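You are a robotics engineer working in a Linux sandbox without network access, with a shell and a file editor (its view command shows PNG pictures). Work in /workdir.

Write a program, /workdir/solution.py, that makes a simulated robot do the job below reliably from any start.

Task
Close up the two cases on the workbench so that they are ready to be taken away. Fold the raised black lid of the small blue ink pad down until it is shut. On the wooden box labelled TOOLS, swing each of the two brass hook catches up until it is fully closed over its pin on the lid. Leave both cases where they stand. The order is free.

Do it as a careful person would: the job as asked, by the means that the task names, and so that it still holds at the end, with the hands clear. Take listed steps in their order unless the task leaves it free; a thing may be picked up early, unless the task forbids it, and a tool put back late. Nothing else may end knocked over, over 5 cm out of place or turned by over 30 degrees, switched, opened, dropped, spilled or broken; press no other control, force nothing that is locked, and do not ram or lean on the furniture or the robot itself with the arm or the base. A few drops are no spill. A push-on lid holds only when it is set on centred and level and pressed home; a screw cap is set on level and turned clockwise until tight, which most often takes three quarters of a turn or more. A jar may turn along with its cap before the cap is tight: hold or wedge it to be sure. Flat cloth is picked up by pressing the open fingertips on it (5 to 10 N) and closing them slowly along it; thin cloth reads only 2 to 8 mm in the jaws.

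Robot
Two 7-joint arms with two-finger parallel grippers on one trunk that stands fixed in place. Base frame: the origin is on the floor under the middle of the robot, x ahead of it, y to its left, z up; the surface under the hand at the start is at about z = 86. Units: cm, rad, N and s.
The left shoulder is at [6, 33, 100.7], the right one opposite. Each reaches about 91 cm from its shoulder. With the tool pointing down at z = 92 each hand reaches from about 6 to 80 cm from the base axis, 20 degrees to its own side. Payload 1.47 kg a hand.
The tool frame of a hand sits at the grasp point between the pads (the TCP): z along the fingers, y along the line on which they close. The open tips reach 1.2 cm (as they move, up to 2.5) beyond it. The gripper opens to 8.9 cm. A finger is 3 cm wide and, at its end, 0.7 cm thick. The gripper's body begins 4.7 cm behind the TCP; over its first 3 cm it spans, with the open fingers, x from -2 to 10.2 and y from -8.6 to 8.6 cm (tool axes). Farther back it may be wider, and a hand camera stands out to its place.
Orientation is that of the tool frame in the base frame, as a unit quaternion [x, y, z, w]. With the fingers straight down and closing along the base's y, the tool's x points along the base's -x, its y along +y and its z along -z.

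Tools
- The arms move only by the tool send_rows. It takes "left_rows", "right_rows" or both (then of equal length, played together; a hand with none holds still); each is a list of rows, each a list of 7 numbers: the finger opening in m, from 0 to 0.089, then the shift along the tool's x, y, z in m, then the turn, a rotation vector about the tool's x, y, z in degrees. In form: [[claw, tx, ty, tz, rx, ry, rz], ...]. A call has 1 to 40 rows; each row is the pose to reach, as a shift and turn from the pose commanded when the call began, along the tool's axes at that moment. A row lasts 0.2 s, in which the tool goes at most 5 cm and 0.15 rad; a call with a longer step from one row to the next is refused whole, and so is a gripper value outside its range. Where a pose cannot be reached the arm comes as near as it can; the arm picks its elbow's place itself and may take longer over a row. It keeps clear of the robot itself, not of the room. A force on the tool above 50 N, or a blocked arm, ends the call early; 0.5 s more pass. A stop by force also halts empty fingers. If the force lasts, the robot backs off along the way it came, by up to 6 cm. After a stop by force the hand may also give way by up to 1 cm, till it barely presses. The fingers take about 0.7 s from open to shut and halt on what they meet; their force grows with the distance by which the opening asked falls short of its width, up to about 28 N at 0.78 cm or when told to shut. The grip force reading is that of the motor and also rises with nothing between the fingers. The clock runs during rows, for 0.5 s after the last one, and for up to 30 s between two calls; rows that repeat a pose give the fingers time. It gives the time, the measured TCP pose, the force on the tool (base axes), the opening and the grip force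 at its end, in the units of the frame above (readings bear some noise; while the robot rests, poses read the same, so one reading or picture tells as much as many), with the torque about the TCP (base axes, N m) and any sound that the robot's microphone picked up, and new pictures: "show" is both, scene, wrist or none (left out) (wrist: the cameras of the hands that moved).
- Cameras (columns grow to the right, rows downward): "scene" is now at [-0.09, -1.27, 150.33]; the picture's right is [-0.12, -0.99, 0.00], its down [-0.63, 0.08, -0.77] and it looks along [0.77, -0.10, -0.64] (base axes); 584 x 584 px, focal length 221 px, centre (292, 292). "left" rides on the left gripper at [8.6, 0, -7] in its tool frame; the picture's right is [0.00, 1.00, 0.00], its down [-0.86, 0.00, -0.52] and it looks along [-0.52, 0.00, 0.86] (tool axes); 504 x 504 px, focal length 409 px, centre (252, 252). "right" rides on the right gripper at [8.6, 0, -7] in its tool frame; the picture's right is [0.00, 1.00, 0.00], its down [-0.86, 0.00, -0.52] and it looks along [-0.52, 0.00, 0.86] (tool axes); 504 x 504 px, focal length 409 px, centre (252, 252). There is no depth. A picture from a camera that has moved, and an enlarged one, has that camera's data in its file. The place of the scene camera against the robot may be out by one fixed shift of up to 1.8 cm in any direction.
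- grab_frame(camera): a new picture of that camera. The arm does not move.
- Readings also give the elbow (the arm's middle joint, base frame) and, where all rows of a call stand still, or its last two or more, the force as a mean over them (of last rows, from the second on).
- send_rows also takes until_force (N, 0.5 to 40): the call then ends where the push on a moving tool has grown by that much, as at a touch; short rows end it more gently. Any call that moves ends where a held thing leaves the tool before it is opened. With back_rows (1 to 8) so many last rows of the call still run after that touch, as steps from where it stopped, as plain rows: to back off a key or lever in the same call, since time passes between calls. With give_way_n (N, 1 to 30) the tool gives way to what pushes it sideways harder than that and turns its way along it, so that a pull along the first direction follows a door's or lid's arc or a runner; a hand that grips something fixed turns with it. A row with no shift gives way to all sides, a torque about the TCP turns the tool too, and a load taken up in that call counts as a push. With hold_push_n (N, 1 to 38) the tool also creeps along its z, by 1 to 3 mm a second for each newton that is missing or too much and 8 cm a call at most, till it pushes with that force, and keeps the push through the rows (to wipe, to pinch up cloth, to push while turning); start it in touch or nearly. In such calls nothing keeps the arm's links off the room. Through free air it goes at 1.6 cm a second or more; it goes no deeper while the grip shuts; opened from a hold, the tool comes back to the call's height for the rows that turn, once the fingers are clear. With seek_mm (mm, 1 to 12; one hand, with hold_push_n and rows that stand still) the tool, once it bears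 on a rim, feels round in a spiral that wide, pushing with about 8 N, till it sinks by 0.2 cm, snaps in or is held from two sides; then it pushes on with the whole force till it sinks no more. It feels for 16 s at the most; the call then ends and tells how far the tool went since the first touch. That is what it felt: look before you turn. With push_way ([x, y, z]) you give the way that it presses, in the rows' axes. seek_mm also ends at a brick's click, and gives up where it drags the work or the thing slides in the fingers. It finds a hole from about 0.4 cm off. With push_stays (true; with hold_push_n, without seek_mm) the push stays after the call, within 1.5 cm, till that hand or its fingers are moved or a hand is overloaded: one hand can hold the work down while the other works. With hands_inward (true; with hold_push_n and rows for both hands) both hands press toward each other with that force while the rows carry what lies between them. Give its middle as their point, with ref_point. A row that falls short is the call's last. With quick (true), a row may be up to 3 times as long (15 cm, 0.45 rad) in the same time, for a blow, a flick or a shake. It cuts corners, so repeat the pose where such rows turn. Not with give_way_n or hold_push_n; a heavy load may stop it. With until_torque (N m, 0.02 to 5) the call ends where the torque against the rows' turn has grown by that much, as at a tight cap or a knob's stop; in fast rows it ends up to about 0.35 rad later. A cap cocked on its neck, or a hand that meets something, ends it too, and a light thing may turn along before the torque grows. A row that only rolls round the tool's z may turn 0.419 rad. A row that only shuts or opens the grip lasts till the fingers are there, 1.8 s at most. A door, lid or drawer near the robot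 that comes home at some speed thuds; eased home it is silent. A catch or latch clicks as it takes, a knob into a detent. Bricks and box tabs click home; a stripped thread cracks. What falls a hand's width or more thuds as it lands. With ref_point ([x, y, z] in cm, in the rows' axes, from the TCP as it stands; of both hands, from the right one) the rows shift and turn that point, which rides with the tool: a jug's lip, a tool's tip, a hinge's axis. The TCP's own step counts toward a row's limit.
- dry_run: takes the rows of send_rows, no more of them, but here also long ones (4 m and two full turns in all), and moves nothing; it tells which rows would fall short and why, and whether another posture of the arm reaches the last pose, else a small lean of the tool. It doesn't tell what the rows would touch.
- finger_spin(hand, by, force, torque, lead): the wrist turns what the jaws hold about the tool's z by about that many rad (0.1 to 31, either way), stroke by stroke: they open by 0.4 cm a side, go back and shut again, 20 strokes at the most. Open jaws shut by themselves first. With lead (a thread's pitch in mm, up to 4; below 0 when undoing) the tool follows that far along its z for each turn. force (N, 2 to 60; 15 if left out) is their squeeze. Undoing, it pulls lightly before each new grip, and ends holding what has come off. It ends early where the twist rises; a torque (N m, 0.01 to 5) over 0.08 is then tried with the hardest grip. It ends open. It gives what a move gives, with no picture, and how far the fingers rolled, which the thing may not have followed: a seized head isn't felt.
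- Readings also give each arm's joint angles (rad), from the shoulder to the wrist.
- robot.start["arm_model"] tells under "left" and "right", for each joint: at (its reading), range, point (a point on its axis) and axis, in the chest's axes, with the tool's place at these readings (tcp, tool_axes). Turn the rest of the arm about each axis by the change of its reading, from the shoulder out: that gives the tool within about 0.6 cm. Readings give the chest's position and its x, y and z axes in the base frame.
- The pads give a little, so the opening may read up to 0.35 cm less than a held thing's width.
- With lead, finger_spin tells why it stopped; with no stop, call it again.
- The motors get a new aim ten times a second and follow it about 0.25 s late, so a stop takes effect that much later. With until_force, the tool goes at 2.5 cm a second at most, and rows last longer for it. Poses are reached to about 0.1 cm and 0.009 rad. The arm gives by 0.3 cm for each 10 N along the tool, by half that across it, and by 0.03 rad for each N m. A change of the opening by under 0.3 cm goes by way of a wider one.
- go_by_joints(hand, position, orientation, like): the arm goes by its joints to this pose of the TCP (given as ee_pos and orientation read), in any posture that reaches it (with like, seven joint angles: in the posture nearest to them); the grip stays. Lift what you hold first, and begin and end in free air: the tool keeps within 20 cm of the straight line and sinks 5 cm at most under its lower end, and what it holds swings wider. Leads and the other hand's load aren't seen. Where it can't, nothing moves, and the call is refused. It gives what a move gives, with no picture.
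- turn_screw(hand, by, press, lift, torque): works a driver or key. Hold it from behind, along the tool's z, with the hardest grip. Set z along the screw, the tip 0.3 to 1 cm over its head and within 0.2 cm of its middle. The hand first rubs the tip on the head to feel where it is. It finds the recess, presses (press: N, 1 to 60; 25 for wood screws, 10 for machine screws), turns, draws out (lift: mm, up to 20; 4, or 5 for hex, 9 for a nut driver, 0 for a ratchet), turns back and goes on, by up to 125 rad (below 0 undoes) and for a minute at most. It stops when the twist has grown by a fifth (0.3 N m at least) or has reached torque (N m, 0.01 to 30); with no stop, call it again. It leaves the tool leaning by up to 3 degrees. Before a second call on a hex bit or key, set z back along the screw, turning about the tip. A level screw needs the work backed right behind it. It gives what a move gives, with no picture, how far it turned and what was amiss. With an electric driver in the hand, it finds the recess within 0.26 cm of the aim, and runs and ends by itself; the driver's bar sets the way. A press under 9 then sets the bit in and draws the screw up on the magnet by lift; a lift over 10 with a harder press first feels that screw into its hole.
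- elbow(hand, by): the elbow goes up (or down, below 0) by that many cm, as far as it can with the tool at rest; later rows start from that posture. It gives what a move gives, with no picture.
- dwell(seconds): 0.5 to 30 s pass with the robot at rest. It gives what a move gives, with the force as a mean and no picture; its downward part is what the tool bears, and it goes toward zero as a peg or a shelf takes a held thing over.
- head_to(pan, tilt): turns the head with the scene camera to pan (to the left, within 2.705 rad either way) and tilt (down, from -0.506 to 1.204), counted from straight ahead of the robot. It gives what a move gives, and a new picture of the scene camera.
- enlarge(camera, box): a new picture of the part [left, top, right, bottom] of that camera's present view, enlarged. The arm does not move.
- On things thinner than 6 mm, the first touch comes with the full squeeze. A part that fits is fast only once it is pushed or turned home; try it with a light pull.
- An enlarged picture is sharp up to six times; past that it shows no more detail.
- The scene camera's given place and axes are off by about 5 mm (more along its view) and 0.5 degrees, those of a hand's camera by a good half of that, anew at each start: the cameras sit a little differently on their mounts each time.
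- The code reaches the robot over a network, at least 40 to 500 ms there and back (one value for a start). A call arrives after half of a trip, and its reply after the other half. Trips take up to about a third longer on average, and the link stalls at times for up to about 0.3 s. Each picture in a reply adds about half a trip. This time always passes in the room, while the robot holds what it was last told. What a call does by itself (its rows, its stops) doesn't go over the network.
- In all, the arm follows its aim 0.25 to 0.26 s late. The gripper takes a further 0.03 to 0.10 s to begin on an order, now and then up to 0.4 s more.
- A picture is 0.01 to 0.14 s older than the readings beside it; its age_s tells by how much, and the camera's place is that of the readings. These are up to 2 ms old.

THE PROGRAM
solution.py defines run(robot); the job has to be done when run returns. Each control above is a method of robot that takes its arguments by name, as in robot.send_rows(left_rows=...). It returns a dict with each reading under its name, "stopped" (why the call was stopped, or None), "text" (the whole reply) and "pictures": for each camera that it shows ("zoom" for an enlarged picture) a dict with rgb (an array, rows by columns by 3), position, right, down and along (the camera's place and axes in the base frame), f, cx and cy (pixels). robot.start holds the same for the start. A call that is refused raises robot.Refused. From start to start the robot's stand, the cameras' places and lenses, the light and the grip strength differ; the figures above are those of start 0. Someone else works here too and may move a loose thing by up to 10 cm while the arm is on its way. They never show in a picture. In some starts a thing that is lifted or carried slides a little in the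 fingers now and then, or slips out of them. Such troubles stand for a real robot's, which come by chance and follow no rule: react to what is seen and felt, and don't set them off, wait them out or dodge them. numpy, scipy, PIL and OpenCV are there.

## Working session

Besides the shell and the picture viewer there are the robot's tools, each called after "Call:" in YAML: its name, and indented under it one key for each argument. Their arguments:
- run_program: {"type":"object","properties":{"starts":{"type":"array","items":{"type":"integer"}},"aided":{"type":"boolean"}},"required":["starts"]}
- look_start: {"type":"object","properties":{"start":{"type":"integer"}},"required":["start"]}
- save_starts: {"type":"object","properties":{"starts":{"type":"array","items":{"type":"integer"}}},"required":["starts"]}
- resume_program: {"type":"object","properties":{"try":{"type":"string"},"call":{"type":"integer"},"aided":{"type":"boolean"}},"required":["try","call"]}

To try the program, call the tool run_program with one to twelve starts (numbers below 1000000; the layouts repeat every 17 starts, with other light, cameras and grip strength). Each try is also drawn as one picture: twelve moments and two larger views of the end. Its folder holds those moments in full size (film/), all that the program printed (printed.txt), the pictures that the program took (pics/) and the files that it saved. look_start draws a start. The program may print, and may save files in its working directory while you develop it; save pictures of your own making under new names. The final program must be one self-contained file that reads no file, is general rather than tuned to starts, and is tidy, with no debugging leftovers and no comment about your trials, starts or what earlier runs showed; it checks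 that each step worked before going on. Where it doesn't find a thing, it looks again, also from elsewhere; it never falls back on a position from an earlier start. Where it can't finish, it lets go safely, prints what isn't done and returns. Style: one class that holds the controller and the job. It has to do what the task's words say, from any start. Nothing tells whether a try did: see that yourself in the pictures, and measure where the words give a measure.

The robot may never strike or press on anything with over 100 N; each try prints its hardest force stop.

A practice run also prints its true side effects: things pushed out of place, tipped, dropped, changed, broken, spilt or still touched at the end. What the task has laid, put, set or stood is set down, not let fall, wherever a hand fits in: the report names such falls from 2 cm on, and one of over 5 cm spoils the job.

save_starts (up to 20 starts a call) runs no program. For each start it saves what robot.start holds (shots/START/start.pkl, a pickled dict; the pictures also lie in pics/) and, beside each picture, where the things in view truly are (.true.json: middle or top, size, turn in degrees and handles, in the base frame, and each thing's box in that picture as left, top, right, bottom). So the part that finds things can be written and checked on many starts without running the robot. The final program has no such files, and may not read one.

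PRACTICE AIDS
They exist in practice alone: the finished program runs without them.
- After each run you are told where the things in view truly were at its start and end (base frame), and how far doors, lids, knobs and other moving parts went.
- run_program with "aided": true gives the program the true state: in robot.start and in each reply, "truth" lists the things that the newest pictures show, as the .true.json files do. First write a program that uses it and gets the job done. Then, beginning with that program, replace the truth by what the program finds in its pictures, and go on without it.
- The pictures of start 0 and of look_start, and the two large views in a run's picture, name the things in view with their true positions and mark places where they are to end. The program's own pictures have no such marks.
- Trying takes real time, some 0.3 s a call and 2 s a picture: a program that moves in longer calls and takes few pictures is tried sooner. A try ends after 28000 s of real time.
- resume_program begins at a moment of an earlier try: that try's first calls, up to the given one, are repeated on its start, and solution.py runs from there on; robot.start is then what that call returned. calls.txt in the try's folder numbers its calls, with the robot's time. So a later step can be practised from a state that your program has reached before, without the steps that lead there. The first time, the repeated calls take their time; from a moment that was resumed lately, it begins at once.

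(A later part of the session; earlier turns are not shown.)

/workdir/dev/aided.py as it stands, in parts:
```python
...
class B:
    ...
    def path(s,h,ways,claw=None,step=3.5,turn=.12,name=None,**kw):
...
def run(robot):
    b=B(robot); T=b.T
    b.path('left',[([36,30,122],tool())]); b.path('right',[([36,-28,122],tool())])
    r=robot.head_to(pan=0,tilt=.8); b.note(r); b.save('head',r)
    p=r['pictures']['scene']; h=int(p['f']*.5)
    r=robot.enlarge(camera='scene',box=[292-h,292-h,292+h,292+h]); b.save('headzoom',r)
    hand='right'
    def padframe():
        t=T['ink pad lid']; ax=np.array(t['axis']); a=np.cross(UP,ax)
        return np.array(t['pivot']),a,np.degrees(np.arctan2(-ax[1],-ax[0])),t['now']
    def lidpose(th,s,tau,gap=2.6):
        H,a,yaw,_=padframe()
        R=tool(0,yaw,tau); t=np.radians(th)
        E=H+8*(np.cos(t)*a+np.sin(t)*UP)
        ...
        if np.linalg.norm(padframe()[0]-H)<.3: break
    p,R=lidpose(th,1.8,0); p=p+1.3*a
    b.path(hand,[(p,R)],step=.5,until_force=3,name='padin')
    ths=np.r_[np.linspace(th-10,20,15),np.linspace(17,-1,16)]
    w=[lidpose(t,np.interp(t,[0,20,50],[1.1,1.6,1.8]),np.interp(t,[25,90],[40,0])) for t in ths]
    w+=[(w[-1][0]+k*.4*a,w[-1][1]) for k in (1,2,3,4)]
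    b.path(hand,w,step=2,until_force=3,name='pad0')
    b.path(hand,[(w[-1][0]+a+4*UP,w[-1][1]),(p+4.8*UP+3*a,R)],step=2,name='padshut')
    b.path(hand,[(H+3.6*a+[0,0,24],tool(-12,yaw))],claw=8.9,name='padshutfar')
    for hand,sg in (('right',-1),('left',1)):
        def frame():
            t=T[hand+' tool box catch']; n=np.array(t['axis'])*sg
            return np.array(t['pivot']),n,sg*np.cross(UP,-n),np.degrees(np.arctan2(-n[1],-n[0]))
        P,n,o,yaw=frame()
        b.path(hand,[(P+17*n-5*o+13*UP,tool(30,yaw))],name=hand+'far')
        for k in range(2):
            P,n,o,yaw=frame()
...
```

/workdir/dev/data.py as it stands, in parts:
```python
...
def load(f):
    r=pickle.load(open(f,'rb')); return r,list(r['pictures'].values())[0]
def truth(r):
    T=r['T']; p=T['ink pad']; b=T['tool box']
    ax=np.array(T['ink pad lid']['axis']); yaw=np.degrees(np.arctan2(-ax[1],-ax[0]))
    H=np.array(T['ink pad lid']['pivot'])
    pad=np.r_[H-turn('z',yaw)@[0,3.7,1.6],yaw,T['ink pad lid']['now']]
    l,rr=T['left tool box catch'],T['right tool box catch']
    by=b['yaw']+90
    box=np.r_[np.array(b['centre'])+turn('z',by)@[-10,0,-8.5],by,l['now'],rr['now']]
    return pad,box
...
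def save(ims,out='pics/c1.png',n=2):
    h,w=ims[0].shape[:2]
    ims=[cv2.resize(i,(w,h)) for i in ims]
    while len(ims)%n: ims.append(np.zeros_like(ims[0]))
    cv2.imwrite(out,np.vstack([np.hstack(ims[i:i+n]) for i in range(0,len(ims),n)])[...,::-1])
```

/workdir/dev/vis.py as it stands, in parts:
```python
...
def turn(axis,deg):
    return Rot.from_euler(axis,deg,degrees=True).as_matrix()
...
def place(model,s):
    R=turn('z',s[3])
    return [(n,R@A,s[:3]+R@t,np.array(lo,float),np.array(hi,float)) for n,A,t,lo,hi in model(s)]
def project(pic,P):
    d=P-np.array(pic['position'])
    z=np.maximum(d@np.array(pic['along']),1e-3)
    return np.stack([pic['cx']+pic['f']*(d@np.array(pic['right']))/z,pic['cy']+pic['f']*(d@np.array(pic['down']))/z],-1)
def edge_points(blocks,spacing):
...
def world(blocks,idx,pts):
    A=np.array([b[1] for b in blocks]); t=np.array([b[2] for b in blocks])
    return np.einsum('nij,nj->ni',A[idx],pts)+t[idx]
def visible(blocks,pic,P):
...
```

View /workdir/pics/c1.png

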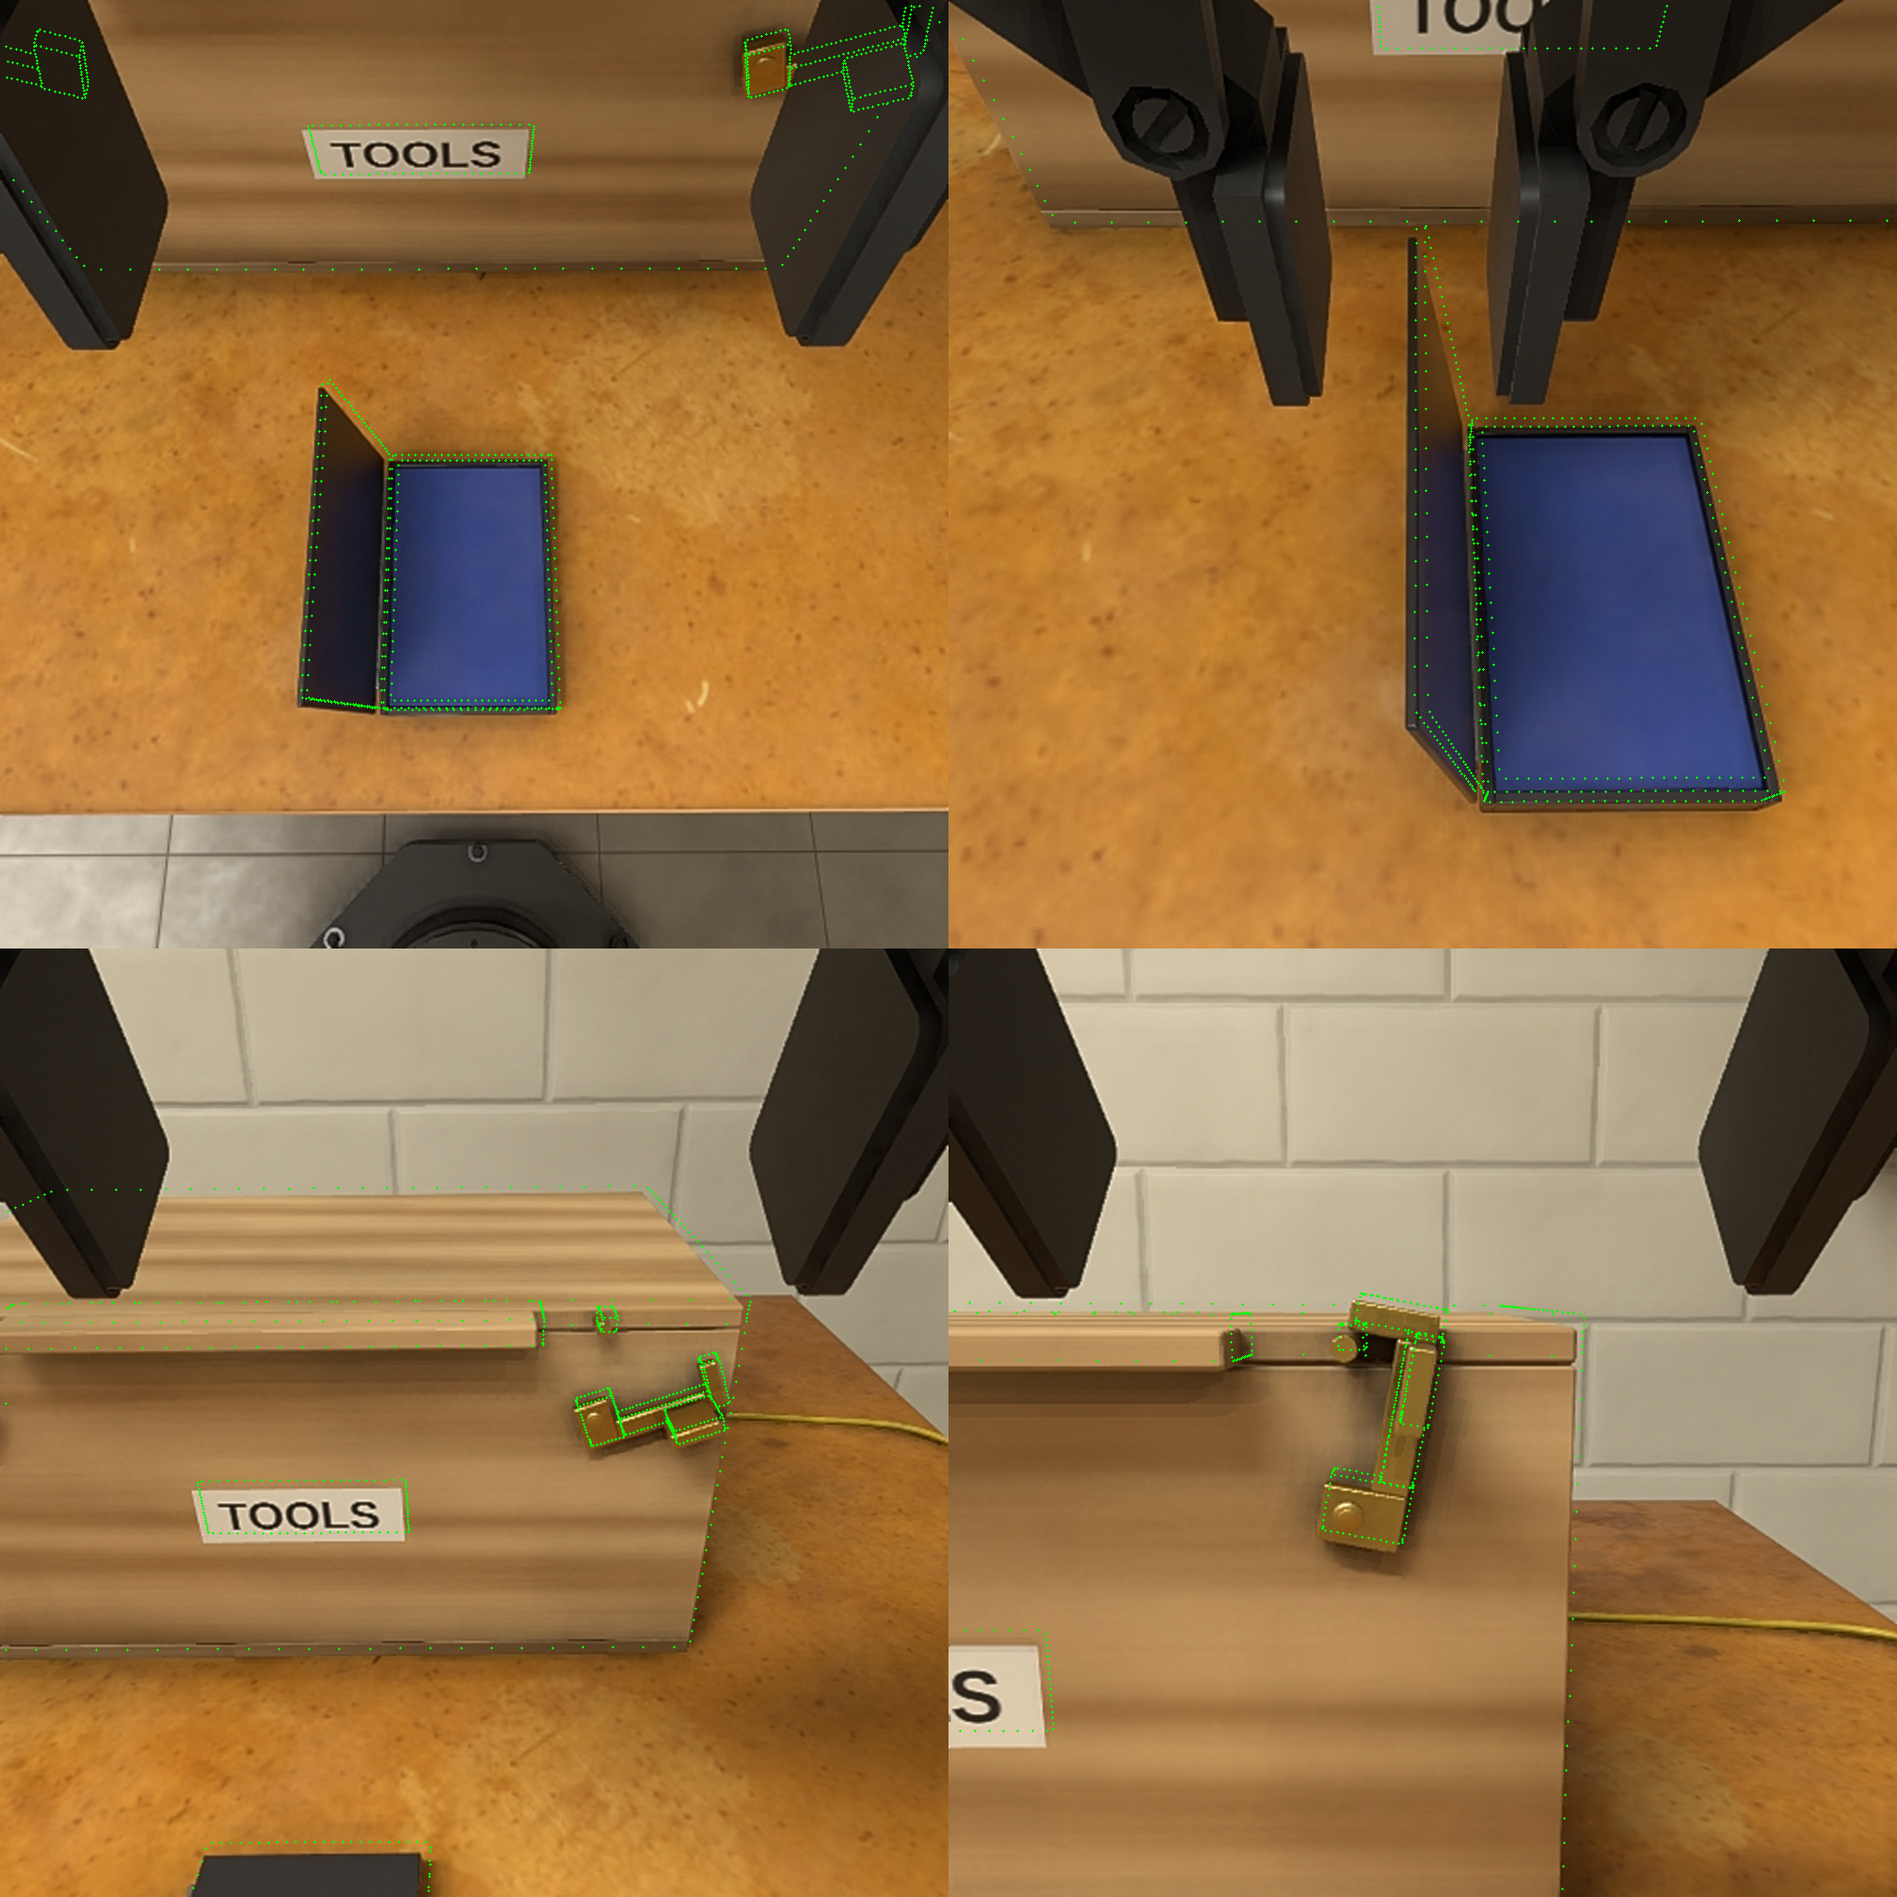

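```bash
cd /workdir && cat >> dev/vis.py <<'EOF'
BINS=8
def edge_maps(pic):
    im=cv2.GaussianBlur(np.log(pic['rgb'].astype(np.float32)+20),(0,0),1.0)
    gx=cv2.Sobel(im,cv2.CV_32F,1,0)/8; gy=cv2.Sobel(im,cv2.CV_32F,0,1)/8
    xx,xy,yy=(gx*gx).sum(2),(gx*gy).sum(2),(gy*gy).sum(2)
    g=np.sqrt(xx+yy); ang=.5*np.arctan2(2*xy,xx-yy)
    v,u=np.indices(g.shape,dtype=np.float32); c,s=np.cos(ang),np.sin(ang)
    ridge=(g>=cv2.remap(g,u+c,v+s,cv2.INTER_LINEAR))&(g>=cv2.remap(g,u-c,v-s,cv2.INTER_LINEAR))
    k=3*np.median(g)+.005
    strength=ridge*g*g/(g*g+k*k)
    return [(strength*np.cos(ang-b*np.pi/BINS)**16).astype(np.float32) for b in range(BINS)]
def soften(maps,r):
    out=[]
    k=cv2.getStructuringElement(cv2.MORPH_ELLIPSE,(2*r+1,2*r+1))
    for m in maps:
        out.append(cv2.GaussianBlur(cv2.dilate(m,k),(0,0),max(r,.8)))
    return np.array(out)
def sample(model,s,pic,parts,spacing=.3):
    B=place(model,s); idx,pts,dirs=edge_points(B,spacing)
    keep=np.array([b[0] in parts for b in B])[idx]
    idx,pts,dirs=idx[keep],pts[keep],dirs[keep]
    keep=visible(B,pic,world(B,idx,pts)); idx,pts,dirs=idx[keep],pts[keep],dirs[keep]
    uv=project(pic,world(B,idx,pts)); t=project(pic,world(B,idx,pts+.1*dirs))-uv
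    bins=np.round(np.arctan2(t[:,0],-t[:,1])/np.pi*BINS).astype(int)%BINS
    return idx,pts,uv,bins
def lookup(soft,bins,uv):
    h,w=soft.shape[1:]
    u=np.clip(np.rint(uv[...,0]).astype(int),0,w-1); v=np.clip(np.rint(uv[...,1]).astype(int),0,h-1)
    return soft[bins,v,u]
rng=np.random.default_rng(0)
def fit(model,s,spread,pic,softs,parts,radii,prior=.01):
    spread=np.array(spread,float); s=np.array(s,float); s0=s.copy(); cov=np.diag(spread**2)
    for r in radii:
        idx,pts,uv,bins=sample(model,s,pic,parts)
        if len(idx)<20: return s,0
        J=np.array([(project(pic,world(place(model,s+.05*e),idx,pts))-uv)/.05 for e in np.eye(len(s))])
        mean=np.zeros(len(s))
        for _ in range(4):
            d=rng.multivariate_normal(mean,cov,300)
            sc=lookup(softs[r],bins,uv+np.tensordot(d,J,1)).mean(1)-prior*(((s+d-s0)/(spread+1e-6))**2).mean(1)
            el=d[np.argsort(-sc)[:40]]; mean=el.mean(0); cov=1.4*np.cov(el.T)
        s=s+mean; cov=cov*2
    return s,quality(model,s,pic,softs,parts)
def quality(model,s,pic,softs,parts,r=1):
    idx,pts,uv,bins=sample(model,s,pic,parts)
    return float(lookup(softs[r],bins,uv).mean()) if len(idx)>=20 else 0.
def scan(model,s,k,angles,pic,softs,r):
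    sc=[]
    for a in angles:
        t=s.copy(); t[k]=a; sc.append(quality(model,t,pic,softs,[k],r))
    t=s.copy(); t[k]=angles[int(np.argmax(sc))]
    return t,np.array(sc)
EOF
cat > /tmp/t2.py <<'EOF'
import sys,time; sys.path.insert(0,'dev')
from data import *
np.set_printoptions(precision=2,suppress=True,linewidth=160)
R=np.random.default_rng(1)
for st in range(2,14):
  for n in ('rightfar','rightnear','rightshut'):
    f=glob.glob(f'runs/010_start{st}/*_{n}.pkl')[0]
    r,pic=load(f); pad,box=truth(r); t0=time.time()
    m=edge_maps(pic); softs={k:soften(m,k) for k in (1,2,4,8)}
    s=box+R.normal(size=6)*[.5,.5,.3,1,0,0]; s[5]=40
    s,q1=fit(box_blocks,s,[.8,.8,.6,2,0,0],pic,softs,['case'],(8,4,2))
    s,sc=scan(box_blocks,s,5,np.arange(-4,96,4.),pic,softs,4)
    s,q=fit(box_blocks,s,[.4,.3,.3,1,0,3],pic,softs,['case',5],(4,2,1))
    print(st,n,s-box,round(q1,2),round(q,2),round(quality(box_blocks,s,pic,softs,[5]),2),round(time.time()-t0,2))
EOF
python3 /tmp/t2.py
cat > /tmp/t3.py <<'EOF'
import sys,time; sys.path.insert(0,'dev')
from data import *
ims=[]
for f in ('runs/010_start5/10_rightnear.pkl','runs/010_start5/09_rightfar.pkl','runs/010_start3/15_leftshut.pkl','runs/010_start3/03_padfar.pkl'):
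    r,pic=load(f); m=edge_maps(pic); ims.append(cv2.resize(np.dstack([np.max(m,0)*255]*3).astype(np.uint8)[::-1,::-1],None,fx=1.5,fy=1.5))
save(ims)
EOF
python3 /tmp/t3.py
```

```text
2 rightfar [ 0.37 -0.13 -0.56  0.06  0.   -1.01] 0.44 0.46 0.48 1.01
2 rightnear [ 0.32 -0.09 -0.41  0.79  0.   -0.64] 0.54 0.55 0.57 0.93
2 rightshut [ 0.38 -0.11 -0.42  0.67  0.   -0.42] 0.56 0.58 0.6 0.88
3 rightfar [ 0.19 -0.03 -0.41 -0.09  0.    0.08] 0.44 0.44 0.43 0.91
3 rightnear [ 0.14 -0.05 -0.35  0.6   0.    0.48] 0.48 0.51 0.53 0.89
3 rightshut [ 0.15  0.01 -0.31  0.75  0.    0.1 ] 0.53 0.59 0.64 0.89
4 rightfar [-0.17  0.02 -0.22  0.12  0.   -1.28] 0.46 0.48 0.52 0.91
4 rightnear [-0.36  0.01 -0.27  1.05  0.   -0.72] 0.58 0.59 0.6 0.9
4 rightshut [-0.42  0.02 -0.21  1.54  0.   -0.62] 0.59 0.58 0.58 0.89
5 rightfar [-0.22  0.13 -0.35  0.68  0.   -1.3 ] 0.46 0.47 0.47 0.94
5 rightnear [-0.3   0.09 -0.37  0.67  0.   -1.29] 0.53 0.54 0.57 0.88
5 rightshut [-0.34  0.11 -0.3   1.07  0.   -0.87] 0.5 0.52 0.54 0.9
6 rightfar [-0.02  0.14 -0.51  0.26  0.   -2.  ] 0.46 0.45 0.45 0.92
6 rightnear [ 0.03  0.13 -0.46  0.82  0.   -0.57] 0.52 0.55 0.57 0.89
6 rightshut [-0.06  0.17 -0.41  0.91  0.   -0.69] 0.51 0.56 0.58 0.88
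7 rightfar [-0.38  0.   -0.1   0.11  0.   -1.21] 0.5 0.49 0.51 0.8
7 rightnear [-0.5  -0.05 -0.25  0.76  0.   -0.33] 0.58 0.58 0.61 0.77
7 rightshut [-0.46 -0.03 -0.26  0.84  0.   -0.45] 0.59 0.62 0.64 0.7
8 rightfar [-0.03 -0.17 -0.08  0.45  0.   -0.97] 0.48 0.48 0.49 0.75
8 rightnear [-0.03 -0.11 -0.06 -0.24  0.   -3.41] 0.41 0.49 0.49 0.85
8 rightshut [-0.24 -0.1   0.11  0.8   0.   -0.31] 0.5 0.56 0.58 0.71
9 rightfar [ 0.16  0.07 -0.14  0.84  0.   -1.17] 0.43 0.43 0.44 0.88
9 rightnear [-0.05  0.02 -0.01  1.04  0.   -0.63] 0.55 0.56 0.56 0.83
9 rightshut [-0.08  0.07  0.    1.12  0.   -1.15] 0.54 0.54 0.55 0.68
10 rightfar [ 0.13 -0.35 -0.49 -0.02  0.   -3.09] 0.44 0.44 0.41 0.81
10 rightnear [ 0.09 -0.37 -0.27  0.54  0.   -1.03] 0.47 0.48 0.52 0.82
10 rightshut [ 0.03 -0.27 -0.15  0.81  0.   -0.01] 0.47 0.53 0.61 0.83
11 rightfar [-0.31  0.07 -0.1   0.23  0.   -0.92] 0.47 0.48 0.49 0.75
11 rightnear [-0.41  0.03 -0.21  0.7   0.    0.14] 0.55 0.56 0.57 0.68
11 rightshut [-0.35  0.1  -0.16  0.72  0.    0.27] 0.55 0.58 0.64 0.75
12 rightfar [ 0.1  -0.18 -0.21  0.07  0.   -0.91] 0.47 0.46 0.48 0.9
12 rightnear [-0.02 -0.11 -0.1   0.64  0.   -0.49] 0.51 0.51 0.54 0.75
12 rightshut [-0.07 -0.04 -0.02  0.73  0.   -0.22] 0.52 0.57 0.63 0.69
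13 rightfar [ 0.16  0.02 -0.05  0.23  0.    0.3 ] 0.46 0.46 0.45 0.82
13 rightnear [-0.08  0.02  0.01  1.29  0.    0.7 ] 0.5 0.54 0.55 0.76
13 rightshut [0.04 0.04 0.07 0.95 0.   0.49] 0.48 0.57 0.64 0.78
```

View /workdir/pics/c1.png

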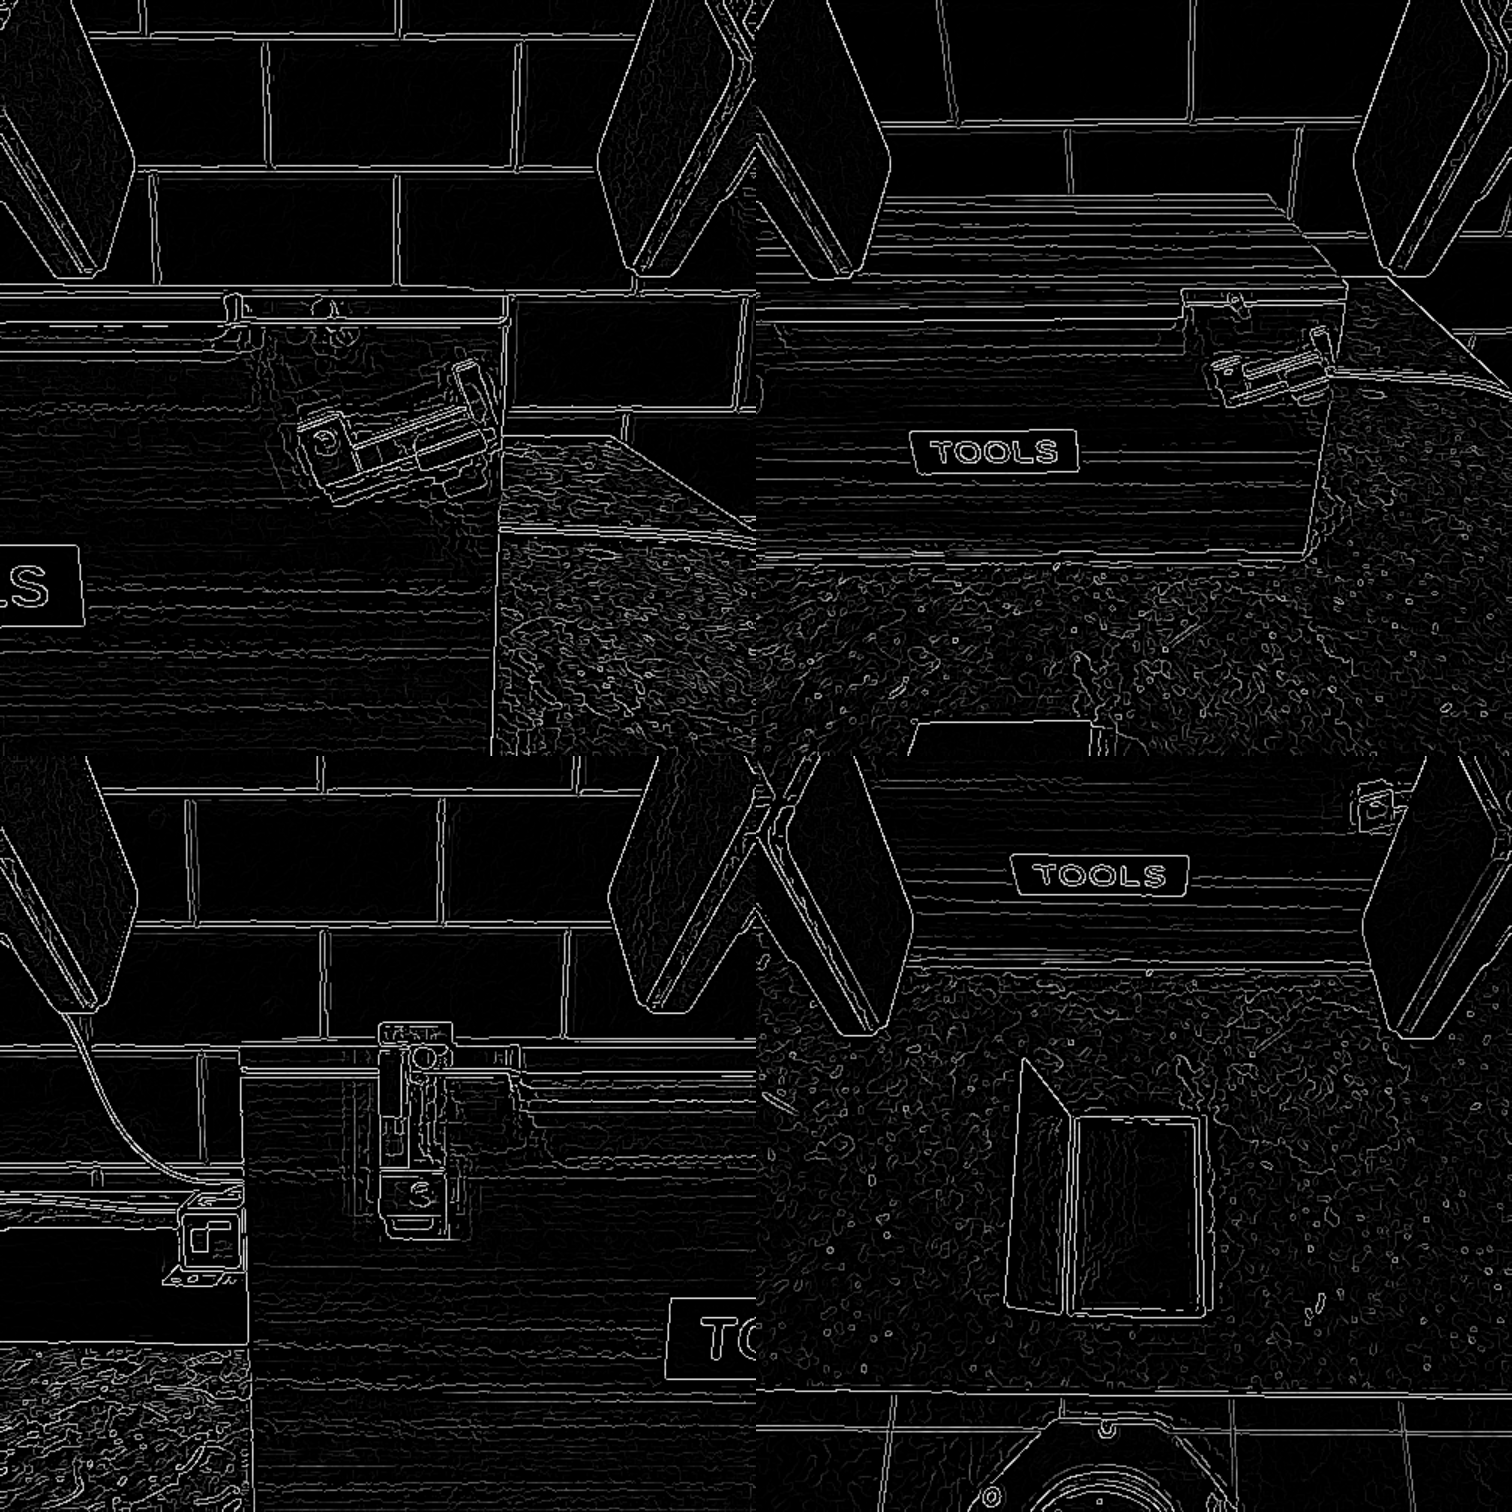

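```bash
cd /workdir && cat > /tmp/cal.py <<'EOF'
import sys,time; sys.path.insert(0,'dev')
from data import *
import vis
np.set_printoptions(precision=2,suppress=True,linewidth=160)
D=dict(lipx=2,lipy=10,lipz0=17,lipz1=18,lidz=18,seam=17,side=18,laby=4.5,labz0=7.1,labz1=9.9,labx=0.,foot=0.,
 pinr=.28,pinz=4.08,pinw=1.2,w0=0.,bu0=.68,bu1=1.3,bv0=.7,bv1=.7,bw=.7,au0=.5,au1=1.3,aw=.6,nv0=4.38,nv1=5.02,nu0=.75,nu1=1.3,nw=.65,tu0=.7,tu1=1.3,tv0=2.5,tv1=4.35,tw=2.4)
def model(s):
    d=type('d',(),D); I=np.eye(3); O=np.zeros(3)
    B=[('case',I,O,(0,-d.side,d.foot),(20,d.side,d.seam)),
       ('case',I,O,(0,-d.side,d.seam),(20,d.side,d.lidz)),
       ('case',I,O,(-d.lipx,-d.lipy,d.lipz0),(0,d.lipy,d.lipz1)),
       ('case',I,O,(-d.labx,-d.laby,d.labz0),(-d.labx,d.laby,d.labz1))]
    for k,sg in ((4,1),(5,-1)):
        M=np.diag([-1.,sg,1]); P=np.array([0,12.5*sg,13.4]); A=M@turn('x',-s[k])
        B+=[('case',M,P,(0,-d.pinr,d.pinz-d.pinr),(d.pinw,d.pinr,d.pinz+d.pinr)),
            (k,A,P,(d.w0,-d.bu0,-d.bv0),(d.bw,d.bu1,d.bv1)),
            (k,A,P,(d.w0,d.au0,d.bv1),(d.aw,d.au1,d.nv0)),
            (k,A,P,(d.w0,-d.nu0,d.nv0),(d.nw,d.nu1,d.nv1)),
            (k,A,P,(d.aw,d.tu0,d.tv0),(d.tw,d.tu1,d.tv1))]
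    return B
items=[]
for st in range(2,14,2):
  for hand,k in (('left',4),('right',5)):
   for n in ('far','near','shut','shutfar'):
    f=glob.glob(f'runs/010_start{st}/*_{hand}{n}.pkl')[0]
    r,pic=load(f); pad,box=truth(r)
    m=edge_maps(pic); softs={j:soften(m,j).astype(np.float16) for j in (1,2,4)}
    sp=np.array([.4,.3,.3,.3,0,0]); 
    s,q=fit(model,box,sp,pic,softs,['case',k],(4,2,1))
    del softs[4]
    items.append([pic,softs,s,k,box,hand+n])
def total():
    t=0
    for (pic,softs,s,k,box,_),(idx,pts,B0,bins) in zip(items,cache):
        B=place(model,s)
        lo0=np.array([b[3] for b in B0])[idx]; hi0=np.array([b[4] for b in B0])[idx]
        lo=np.array([b[3] for b in B])[idx]; hi=np.array([b[4] for b in B])[idx]
        p=lo+(pts-lo0)/np.maximum(hi0-lo0,1e-6)*(hi-lo)
        t+=lookup(softs[1],bins,project(pic,world(B,idx,p))).astype(float).mean()
    return t/len(items)
for it in range(4):
    cache=[]
    for pic,softs,s,k,box,_ in items:
        idx,pts,uv,bins=sample(model,s,pic,['case',k]); cache.append((idx,pts,place(model,s),bins))
    for key in D:
        v0=D[key]; c=v0+np.arange(-4,5)*.05; sc=[]
        for v in c: D[key]=v; sc.append(total())
        D[key]=round(float(c[np.argmax(sc)]),2)
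    for i in items: i[2],q=fit(model,i[2],[.15,.1,.1,.1,0,0],i[0],i[1],['case',i[3]],(2,1))
    print(total(),D,flush=True)
    for n in sorted({i[5] for i in items}): print(n,np.mean([i[2]-i[4] for i in items if i[5]==n],0))
EOF
time python3 /tmp/cal.py
```

```text
0.5436586816074268 {'lipx': 2.2, 'lipy': 10.0, 'lipz0': 17.2, 'lipz1': 18.0, 'lidz': 17.85, 'seam': 17.05, 'side': 18.0, 'laby': 4.5, 'labz0': 7.05, 'labz1': 9.9, 'labx': 0.0, 'foot': 0.0, 'pinr': 0.28, 'pinz': 4.13, 'pinw': 1.2, 'w0': 0.2, 'bu0': 0.68, 'bu1': 1.3, 'bv0': 0.65, 'bv1': 0.7, 'bw': 0.6, 'au0': 0.45, 'au1': 1.3, 'aw': 0.5, 'nv0': 4.43, 'nv1': 5.07, 'nu0': 0.75, 'nu1': 1.25, 'nw': 0.6, 'tu0': 0.7, 'tu1': 1.3, 'tv0': 2.5, 'tv1': 4.4, 'tw': 2.3}
leftfar [-0.08 -0.17  0.1  -0.22  0.    0.  ]
leftnear [-0.15 -0.14 -0.01 -0.55  0.    0.  ]
leftshut [-0.18 -0.16  0.04 -0.27  0.    0.  ]
leftshutfar [-0.07 -0.16  0.03 -0.17  0.    0.  ]
rightfar [ 0.02 -0.09 -0.25  0.08  0.    0.  ]
rightnear [ 0.01 -0.07 -0.23  0.36  0.    0.  ]
rightshut [ 0.04 -0.04 -0.21  0.38  0.    0.  ]
rightshutfar [ 0.02 -0.07 -0.24  0.11  0.    0.  ]
0.5668815709210635 {'lipx': 2.05, 'lipy': 10.0, 'lipz0': 17.2, 'lipz1': 17.85, 'lidz': 17.85, 'seam': 17.05, 'side': 18.0, 'laby': 4.5, 'labz0': 7.05, 'labz1': 9.9, 'labx': 0.0, 'foot': 0.0, 'pinr': 0.28, 'pinz': 4.18, 'pinw': 1.4, 'w0': 0.4, 'bu0': 0.68, 'bu1': 1.3, 'bv0': 0.65, 'bv1': 0.7, 'bw': 0.55, 'au0': 0.45, 'au1': 1.3, 'aw': 0.5, 'nv0': 4.43, 'nv1': 5.07, 'nu0': 0.75, 'nu1': 1.25, 'nw': 0.6, 'tu0': 0.7, 'tu1': 1.3, 'tv0': 2.55, 'tv1': 4.4, 'tw': 2.3}
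leftfar [-0.09 -0.17  0.11 -0.19  0.    0.  ]
leftnear [-0.14 -0.14 -0.02 -0.55  0.    0.  ]
leftshut [-0.11 -0.16  0.01 -0.26  0.    0.  ]
leftshutfar [-0.11 -0.17  0.07 -0.15  0.    0.  ]
rightfar [-0.01 -0.08 -0.24  0.07  0.    0.  ]
rightnear [ 0.01 -0.07 -0.22  0.34  0.    0.  ]
rightshut [ 0.02 -0.04 -0.21  0.37  0.    0.  ]
rightshutfar [-0.01 -0.06 -0.22  0.1   0.    0.  ]
0.5873300833895068 {'lipx': 2.0, 'lipy': 10.0, 'lipz0': 17.2, 'lipz1': 17.85, 'lidz': 17.85, 'seam': 17.05, 'side': 18.0, 'laby': 4.5, 'labz0': 7.05, 'labz1': 9.9, 'labx': 0.0, 'foot': 0.0, 'pinr': 0.28, 'pinz': 4.18, 'pinw': 1.4, 'w0': 0.5, 'bu0': 0.68, 'bu1': 1.3, 'bv0': 0.65, 'bv1': 0.7, 'bw': 0.55, 'au0': 0.4, 'au1': 1.3, 'aw': 0.5, 'nv0': 4.43, 'nv1': 5.07, 'nu0': 0.75, 'nu1': 1.3, 'nw': 0.6, 'tu0': 0.7, 'tu1': 1.3, 'tv0': 2.55, 'tv1': 4.4, 'tw': 2.3}
leftfar [-0.1  -0.17  0.11 -0.18  0.    0.  ]
leftnear [-0.14 -0.14 -0.02 -0.53  0.    0.  ]
leftshut [-0.11 -0.16  0.   -0.25  0.    0.  ]
leftshutfar [-0.11 -0.17  0.07 -0.12  0.    0.  ]
rightfar [-0.02 -0.08 -0.23  0.08  0.    0.  ]
rightnear [ 0.01 -0.07 -0.22  0.31  0.    0.  ]
rightshut [ 0.02 -0.04 -0.21  0.34  0.    0.  ]
rightshutfar [-0.02 -0.06 -0.23  0.06  0.    0.  ]
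0.5756248772535298 {'lipx': 2.0, 'lipy': 10.0, 'lipz0': 17.2, 'lipz1': 17.85, 'lidz': 17.85, 'seam': 17.05, 'side': 18.0, 'laby': 4.5, 'labz0': 7.05, 'labz1': 9.9, 'labx': 0.0, 'foot': 0.0, 'pinr': 0.28, 'pinz': 4.18, 'pinw': 1.4, 'w0': 0.5, 'bu0': 0.68, 'bu1': 1.3, 'bv0': 0.65, 'bv1': 0.7, 'bw': 0.55, 'au0': 0.4, 'au1': 1.3, 'aw': 0.5, 'nv0': 4.48, 'nv1': 5.07, 'nu0': 0.75, 'nu1': 1.3, 'nw': 0.6, 'tu0': 0.7, 'tu1': 1.3, 'tv0': 2.55, 'tv1': 4.4, 'tw': 2.3}
leftfar [-0.1  -0.17  0.11 -0.17  0.    0.  ]
leftnear [-0.13 -0.15 -0.02 -0.53  0.    0.  ]
leftshut [-0.11 -0.16  0.   -0.24  0.    0.  ]
leftshutfar [-0.11 -0.17  0.07 -0.11  0.    0.  ]
rightfar [-0.02 -0.08 -0.23  0.07  0.    0.  ]
rightnear [ 0.01 -0.06 -0.22  0.29  0.    0.  ]
rightshut [ 0.03 -0.04 -0.22  0.32  0.    0.  ]
rightshutfar [-0.02 -0.05 -0.23  0.05  0.    0.  ]
real	1m36.589s
user	1m58.083s
sys	0m1.066s
```

```bash
cd /workdir && cat > dev/sol1.py <<'EOF'
"""Closes the ink pad's lid and the two hook catches of the TOOLS box. Units: cm, degrees, N."""
import itertools

import cv2
import numpy as np
from scipy.spatial.transform import Rotation


class CaseCloser:
    BENCH = 86.0
    UP = np.array([0.0, 0.0, 1.0])

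    PAD = dict(
        fixed=[(-5.5, 5.5, -7.3, -0.1, -1.6, 0.0),
               (-5.2, 5.2, -7.0, -0.4, 0.0, 0.0)],
        swinging=[(-5.5, 5.5, -7.95, 0.0, 0.0, 0.2)],
        angles=np.arange(0.0, 151.0, 4.0))
    BOX = dict(
        fixed=[(-20.0, 0.0, -30.5, 5.5, -13.4, 3.65),
               (-20.0, 0.0, -30.5, 5.5, 3.65, 4.5),
               (0.0, 2.0, -22.5, -2.5, 3.8, 4.5),
               (0.0, 0.0, -17.0, -8.0, -6.35, -3.5),
               (0.0, 1.4, -0.28, 0.28, 3.87, 4.43)],
        swinging=[(0.1, 0.6, -0.7, 1.3, -0.7, 0.7),
                  (0.1, 0.6, 0.45, 1.3, 0.7, 4.45),
                  (0.1, 0.6, -0.75, 1.3, 4.45, 5.05),
                  (0.6, 2.3, 0.7, 1.3, 2.55, 4.4)],
        angles=np.arange(0.0, 101.0, 4.0))
    PARTS = {
        'ink pad lid': dict(PAD, mirror=(1, 1, 1)),
        'right hook': dict(BOX, mirror=(-1, -1, 1)),
        'left hook': dict(BOX, mirror=(-1, 1, 1)),
    }
    DIRECTIONS = 8

    def __init__(self, robot):
        self.robot = robot
        self.random = np.random.default_rng(0)

    def axes(self, part, state):
        """Axes of the case and of the swinging part, for one state or for rows of states."""
        case = Rotation.from_euler('z', state[..., 3:4], degrees=True).as_matrix() * part['mirror']
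        return case, case @ Rotation.from_euler('x', -state[..., 4:5], degrees=True).as_matrix()

    def place(self, part, state, points, swinging):
        case, swung = (points @ np.swapaxes(axes, -1, -2) for axes in self.axes(part, state))
        return np.where(swinging[:, None], swung, case) + state[..., None, :3]

    @staticmethod
    def project(picture, points):
        view = (points - picture['position']) @ np.transpose([picture[k] for k in ('right', 'down', 'along')])
        return view[..., :2] / np.maximum(view[..., 2:], 1e-3) * picture['f'] + (picture['cx'], picture['cy'])

    @staticmethod
    def cast(picture, pixels, height):
        view = np.c_[(pixels - (picture['cx'], picture['cy'])) / picture['f'], np.ones(len(pixels))]
        rays = view @ np.array([picture[k] for k in ('right', 'down', 'along')])
        return picture['position'] + rays * (height - picture['position'][2]) / np.minimum(rays[:, 2:], -1e-3)

    @staticmethod
    def wire_frame(part):
        points, along, swinging = [], [], []
        for kind in ('fixed', 'swinging'):
            for block, axis in itertools.product(part[kind], range(3)):
                spans = [set(block[k:k + 2]) for k in (0, 2, 4)]
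                low, high = block[2 * axis:2 * axis + 2]
                if high - low < 0.3:
                    continue
                count = int(np.clip((high - low) / 0.3, 2, 24))
                spans[axis] = low + (high - low) * (np.arange(count) + 0.5) / count
                for point in itertools.product(*spans):
                    points.append(point)
                    along.append(np.eye(3)[axis])
                    swinging.append(kind == 'swinging')
        return np.array(points), np.array(along), np.array(swinging)

    def outline(self, part, state, picture):
        points, along, swinging = self.wire_frame(part)
        placed = self.place(part, state, points, swinging)
        pixels = self.project(picture, placed)
        seen = np.all((pixels > 2) & (pixels < np.array(picture['rgb'].shape[1::-1]) - 3), axis=1)
        for kind, axes in zip(('fixed', 'swinging'), self.axes(part, state)):
            eye = (picture['position'] - state[:3]) @ axes
            rays = (placed - picture['position']) @ axes + 1e-9
            for block in part[kind]:
                low, high = np.add(block[::2], 0.02), np.subtract(block[1::2], 0.02)
                if np.all(low < high):
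                    crossings = np.array([(low - eye) / rays, (high - eye) / rays])
                    enters, leaves = crossings.min(0).max(1), crossings.max(0).min(1)
                    seen &= enters >= np.minimum(leaves, 1)
        du, dv = (self.project(picture, self.place(part, state, points + 0.1 * along, swinging)) - pixels).T
        direction = np.rint(np.arctan2(du, -dv) / np.pi * self.DIRECTIONS).astype(int) % self.DIRECTIONS
        return points[seen], swinging[seen], direction[seen]

    def edge_maps(self, picture):
        image = cv2.GaussianBlur(np.log(picture['rgb'].astype(np.float32) + 20), (0, 0), 1.0)
        du, dv = (cv2.Sobel(image, cv2.CV_32F, *order) / 8 for order in ((1, 0), (0, 1)))
        uu, uv, vv = (du * du).sum(2), (du * dv).sum(2), (dv * dv).sum(2)
        slope, normal = np.sqrt(uu + vv), np.arctan2(2 * uv, uu - vv) / 2
        v, u = np.indices(slope.shape, dtype=np.float32)
        strength = slope ** 2 / (slope ** 2 + (3 * np.median(slope) + 0.005) ** 2)
        for way in (1, -1):
            strength *= slope >= cv2.remap(slope, u + way * np.cos(normal), v + way * np.sin(normal),
                                           cv2.INTER_LINEAR)
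        layers = [strength * np.exp(-8 * np.sin(normal - k * np.pi / self.DIRECTIONS) ** 2)
                  for k in range(self.DIRECTIONS)]
        maps = {}
        for reach in (1, 2, 4, 8):
            disc = cv2.getStructuringElement(cv2.MORPH_ELLIPSE, (2 * reach + 1,) * 2)
            maps[reach] = np.array([cv2.GaussianBlur(cv2.dilate(layer, disc), (0, 0), reach) for layer in layers])
        return maps

    def support(self, part, state, outline, picture, edges):
        points, swinging, direction = outline
        pixels = np.rint(self.project(picture, self.place(part, state, points, swinging))).astype(int)
        return edges[direction, pixels[..., 1].clip(0, edges.shape[1] - 1), pixels[..., 0].clip(0, edges.shape[2] - 1)]

    def scores(self, part, state, picture, edges):
        outline = self.outline(part, state, picture)
        support, swinging = self.support(part, state, outline, picture, edges), outline[1]
        if swinging.sum() < 20:
            return 0.0, 0.0
        return support.mean(), support[swinging].mean()

    def refine(self, part, guess, spread, picture, levels):
        state, covariance = guess, np.diag(np.square(spread))
        for edges in levels:
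            outline = self.outline(part, state, picture)
            if len(outline[0]) < 20:
                break
            for _ in range(4):
                states = self.random.multivariate_normal(state, covariance, 300)
                score = self.support(part, states, outline, picture, edges).mean(1)
                score -= 0.01 * np.square((states - guess) / spread).mean(1)
                best = states[np.argsort(-score)[:40]]
                state, covariance = best.mean(0), 1.4 * np.cov(best.T)
            covariance *= 2
        return state

    def match(self, part, guess, picture, maps):
        state = self.refine(part, guess, (1.0, 1.0, 0.6, 3.0, 3.0), picture, [maps[8], maps[4], maps[2]])
        state = max((np.r_[state[:4], angle] for angle in part['angles']),
                    key=lambda swung: self.scores(part, swung, picture, maps[4])[1])
        state = self.refine(part, state, (0.4, 0.4, 0.4, 1.0, 3.0), picture, [maps[4], maps[2], maps[1]])
        return self.scores(part, state, picture, maps[1]), state

    def patches(self, picture, channel, height, lengths, widths):
        found = []
        channel = cv2.GaussianBlur(channel, (0, 0), 1.0)
        for level in np.linspace(channel.min(), channel.max(), 12)[-2:0:-1]:
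            for contour in cv2.findContours(np.uint8(channel > level), cv2.RETR_LIST, cv2.CHAIN_APPROX_SIMPLE)[0]:
                if cv2.contourArea(contour) < 80:
                    continue
                flat = np.float32(self.cast(picture, contour[:, 0], height)[:, :2])
                middle, (length, width), yaw = cv2.minAreaRect(flat)
                if length < width:
                    length, width, yaw = width, length, yaw + 90
                if (lengths[0] < length < lengths[1] and widths[0] < width < widths[1]
                        and cv2.contourArea(flat) > 0.7 * length * width
                        and all(np.hypot(*(other[:2] - middle)) > 1.5 for other in found)):
                    found.append(np.r_[middle, height, yaw])
        return found

    def guesses(self, part, picture):
        red, green, blue = np.moveaxis(np.log(picture['rgb'].astype(np.float32) + 20), 2, 0)
        if part['fixed'] is self.PAD['fixed']:
            height = self.BENCH + 1.6
            marks = [(patch, way, (0, -3.7, 0), angle)
                     for channel, angle in ((blue - red, 100), (-red, 0))
                     for patch in self.patches(picture, channel, height, (9, 13), (4.5, 9.5))
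                     for way in (0, 180)]
        else:
            marks = [(patch, -90 if patch[3] % 360 < 180 else 90, (0, -12.5, -4.9), 70)
                     for patch in self.patches(picture, blue, self.BENCH + 8.5, (7.5, 13), (1.5, 7))]
        for patch, way, offset, angle in marks:
            state = np.r_[patch[:3], (patch[3] + way + 180) % 360 - 180, angle]
            state[:3] -= self.axes(part, state)[0] @ offset
            yield state
EOF
cat > dev/data2.py <<'EOF'
import pickle,glob,numpy as np,cv2
from data import load,save
np.set_printoptions(precision=2,suppress=True,linewidth=170)
def truth(T,name):
    if name=='ink pad lid':
        t=T[name]; ax=np.array(t['axis']); return np.r_[t['pivot'],np.degrees(np.arctan2(-ax[1],-ax[0])),t['now']]
    side=name.split()[0]; t=T[side+' tool box catch']; n=np.array(t['axis'])*(1 if side=='left' else -1)
    return np.r_[t['pivot'],np.degrees(np.arctan2(-n[1],-n[0])),t['now']]
def draw(C,part,s,pic,scale=2,col=(0,255,0),im=None):
    p,sw,_=C.outline(part,s,pic); uv=C.project(pic,C.place(part,s,p,sw))
    if im is None: im=cv2.resize(pic['rgb'],None,fx=scale,fy=scale,interpolation=cv2.INTER_CUBIC)
    for u,v in uv: cv2.circle(im,(int(round(u*scale+.5)),int(round(v*scale+.5))),1,col,-1)
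    return im
EOF
cat > /tmp/t4.py <<'EOF'
import sys,time; sys.path.insert(0,'dev')
from data2 import *
from sol1 import CaseCloser
C=CaseCloser(None)
for st in range(2,14,3):
  Th=load(glob.glob(f'runs/010_start{st}/01_head.pkl')[0])[0]['T']
  for n,name in (('headzoom','ink pad lid'),('headzoom','left hook'),('padfar','ink pad lid'),('padnear','ink pad lid'),('padshut','ink pad lid'),('padshutfar','ink pad lid'),('rightfar','right hook'),('leftfar','left hook')):
    r,pic=load(glob.glob(f'runs/010_start{st}/*_{n}.pkl')[0]); t=truth(r['T'],name); part=C.PARTS[name]; t0=time.time()
    maps=C.edge_maps(pic); t1=time.time()
    G=list(C.guesses(part,pic)); t2=time.time()
    print(st,n,name,t,'%.2f %.2f'%(t1-t0,t2-t1))
    for g in G:
        t0=time.time(); q,s=C.match(part,g,pic,maps); print('    ',g-t,s-t,np.array(q),'%.2f'%(time.time()-t0))
EOF
python3 /tmp/t4.py
```

```text
Traceback (most recent call last):
  File "/tmp/t4.py", line 10, in <module>
    G=list(C.guesses(part,pic)); t2=time.time()
  File "/workdir/dev/sol1.py", line 177, in guesses
    state[:3] -= self.axes(part, state)[0] @ offset
ValueError: non-broadcastable output operand with shape (3,) doesn't match the broadcast shape (1,3)
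```

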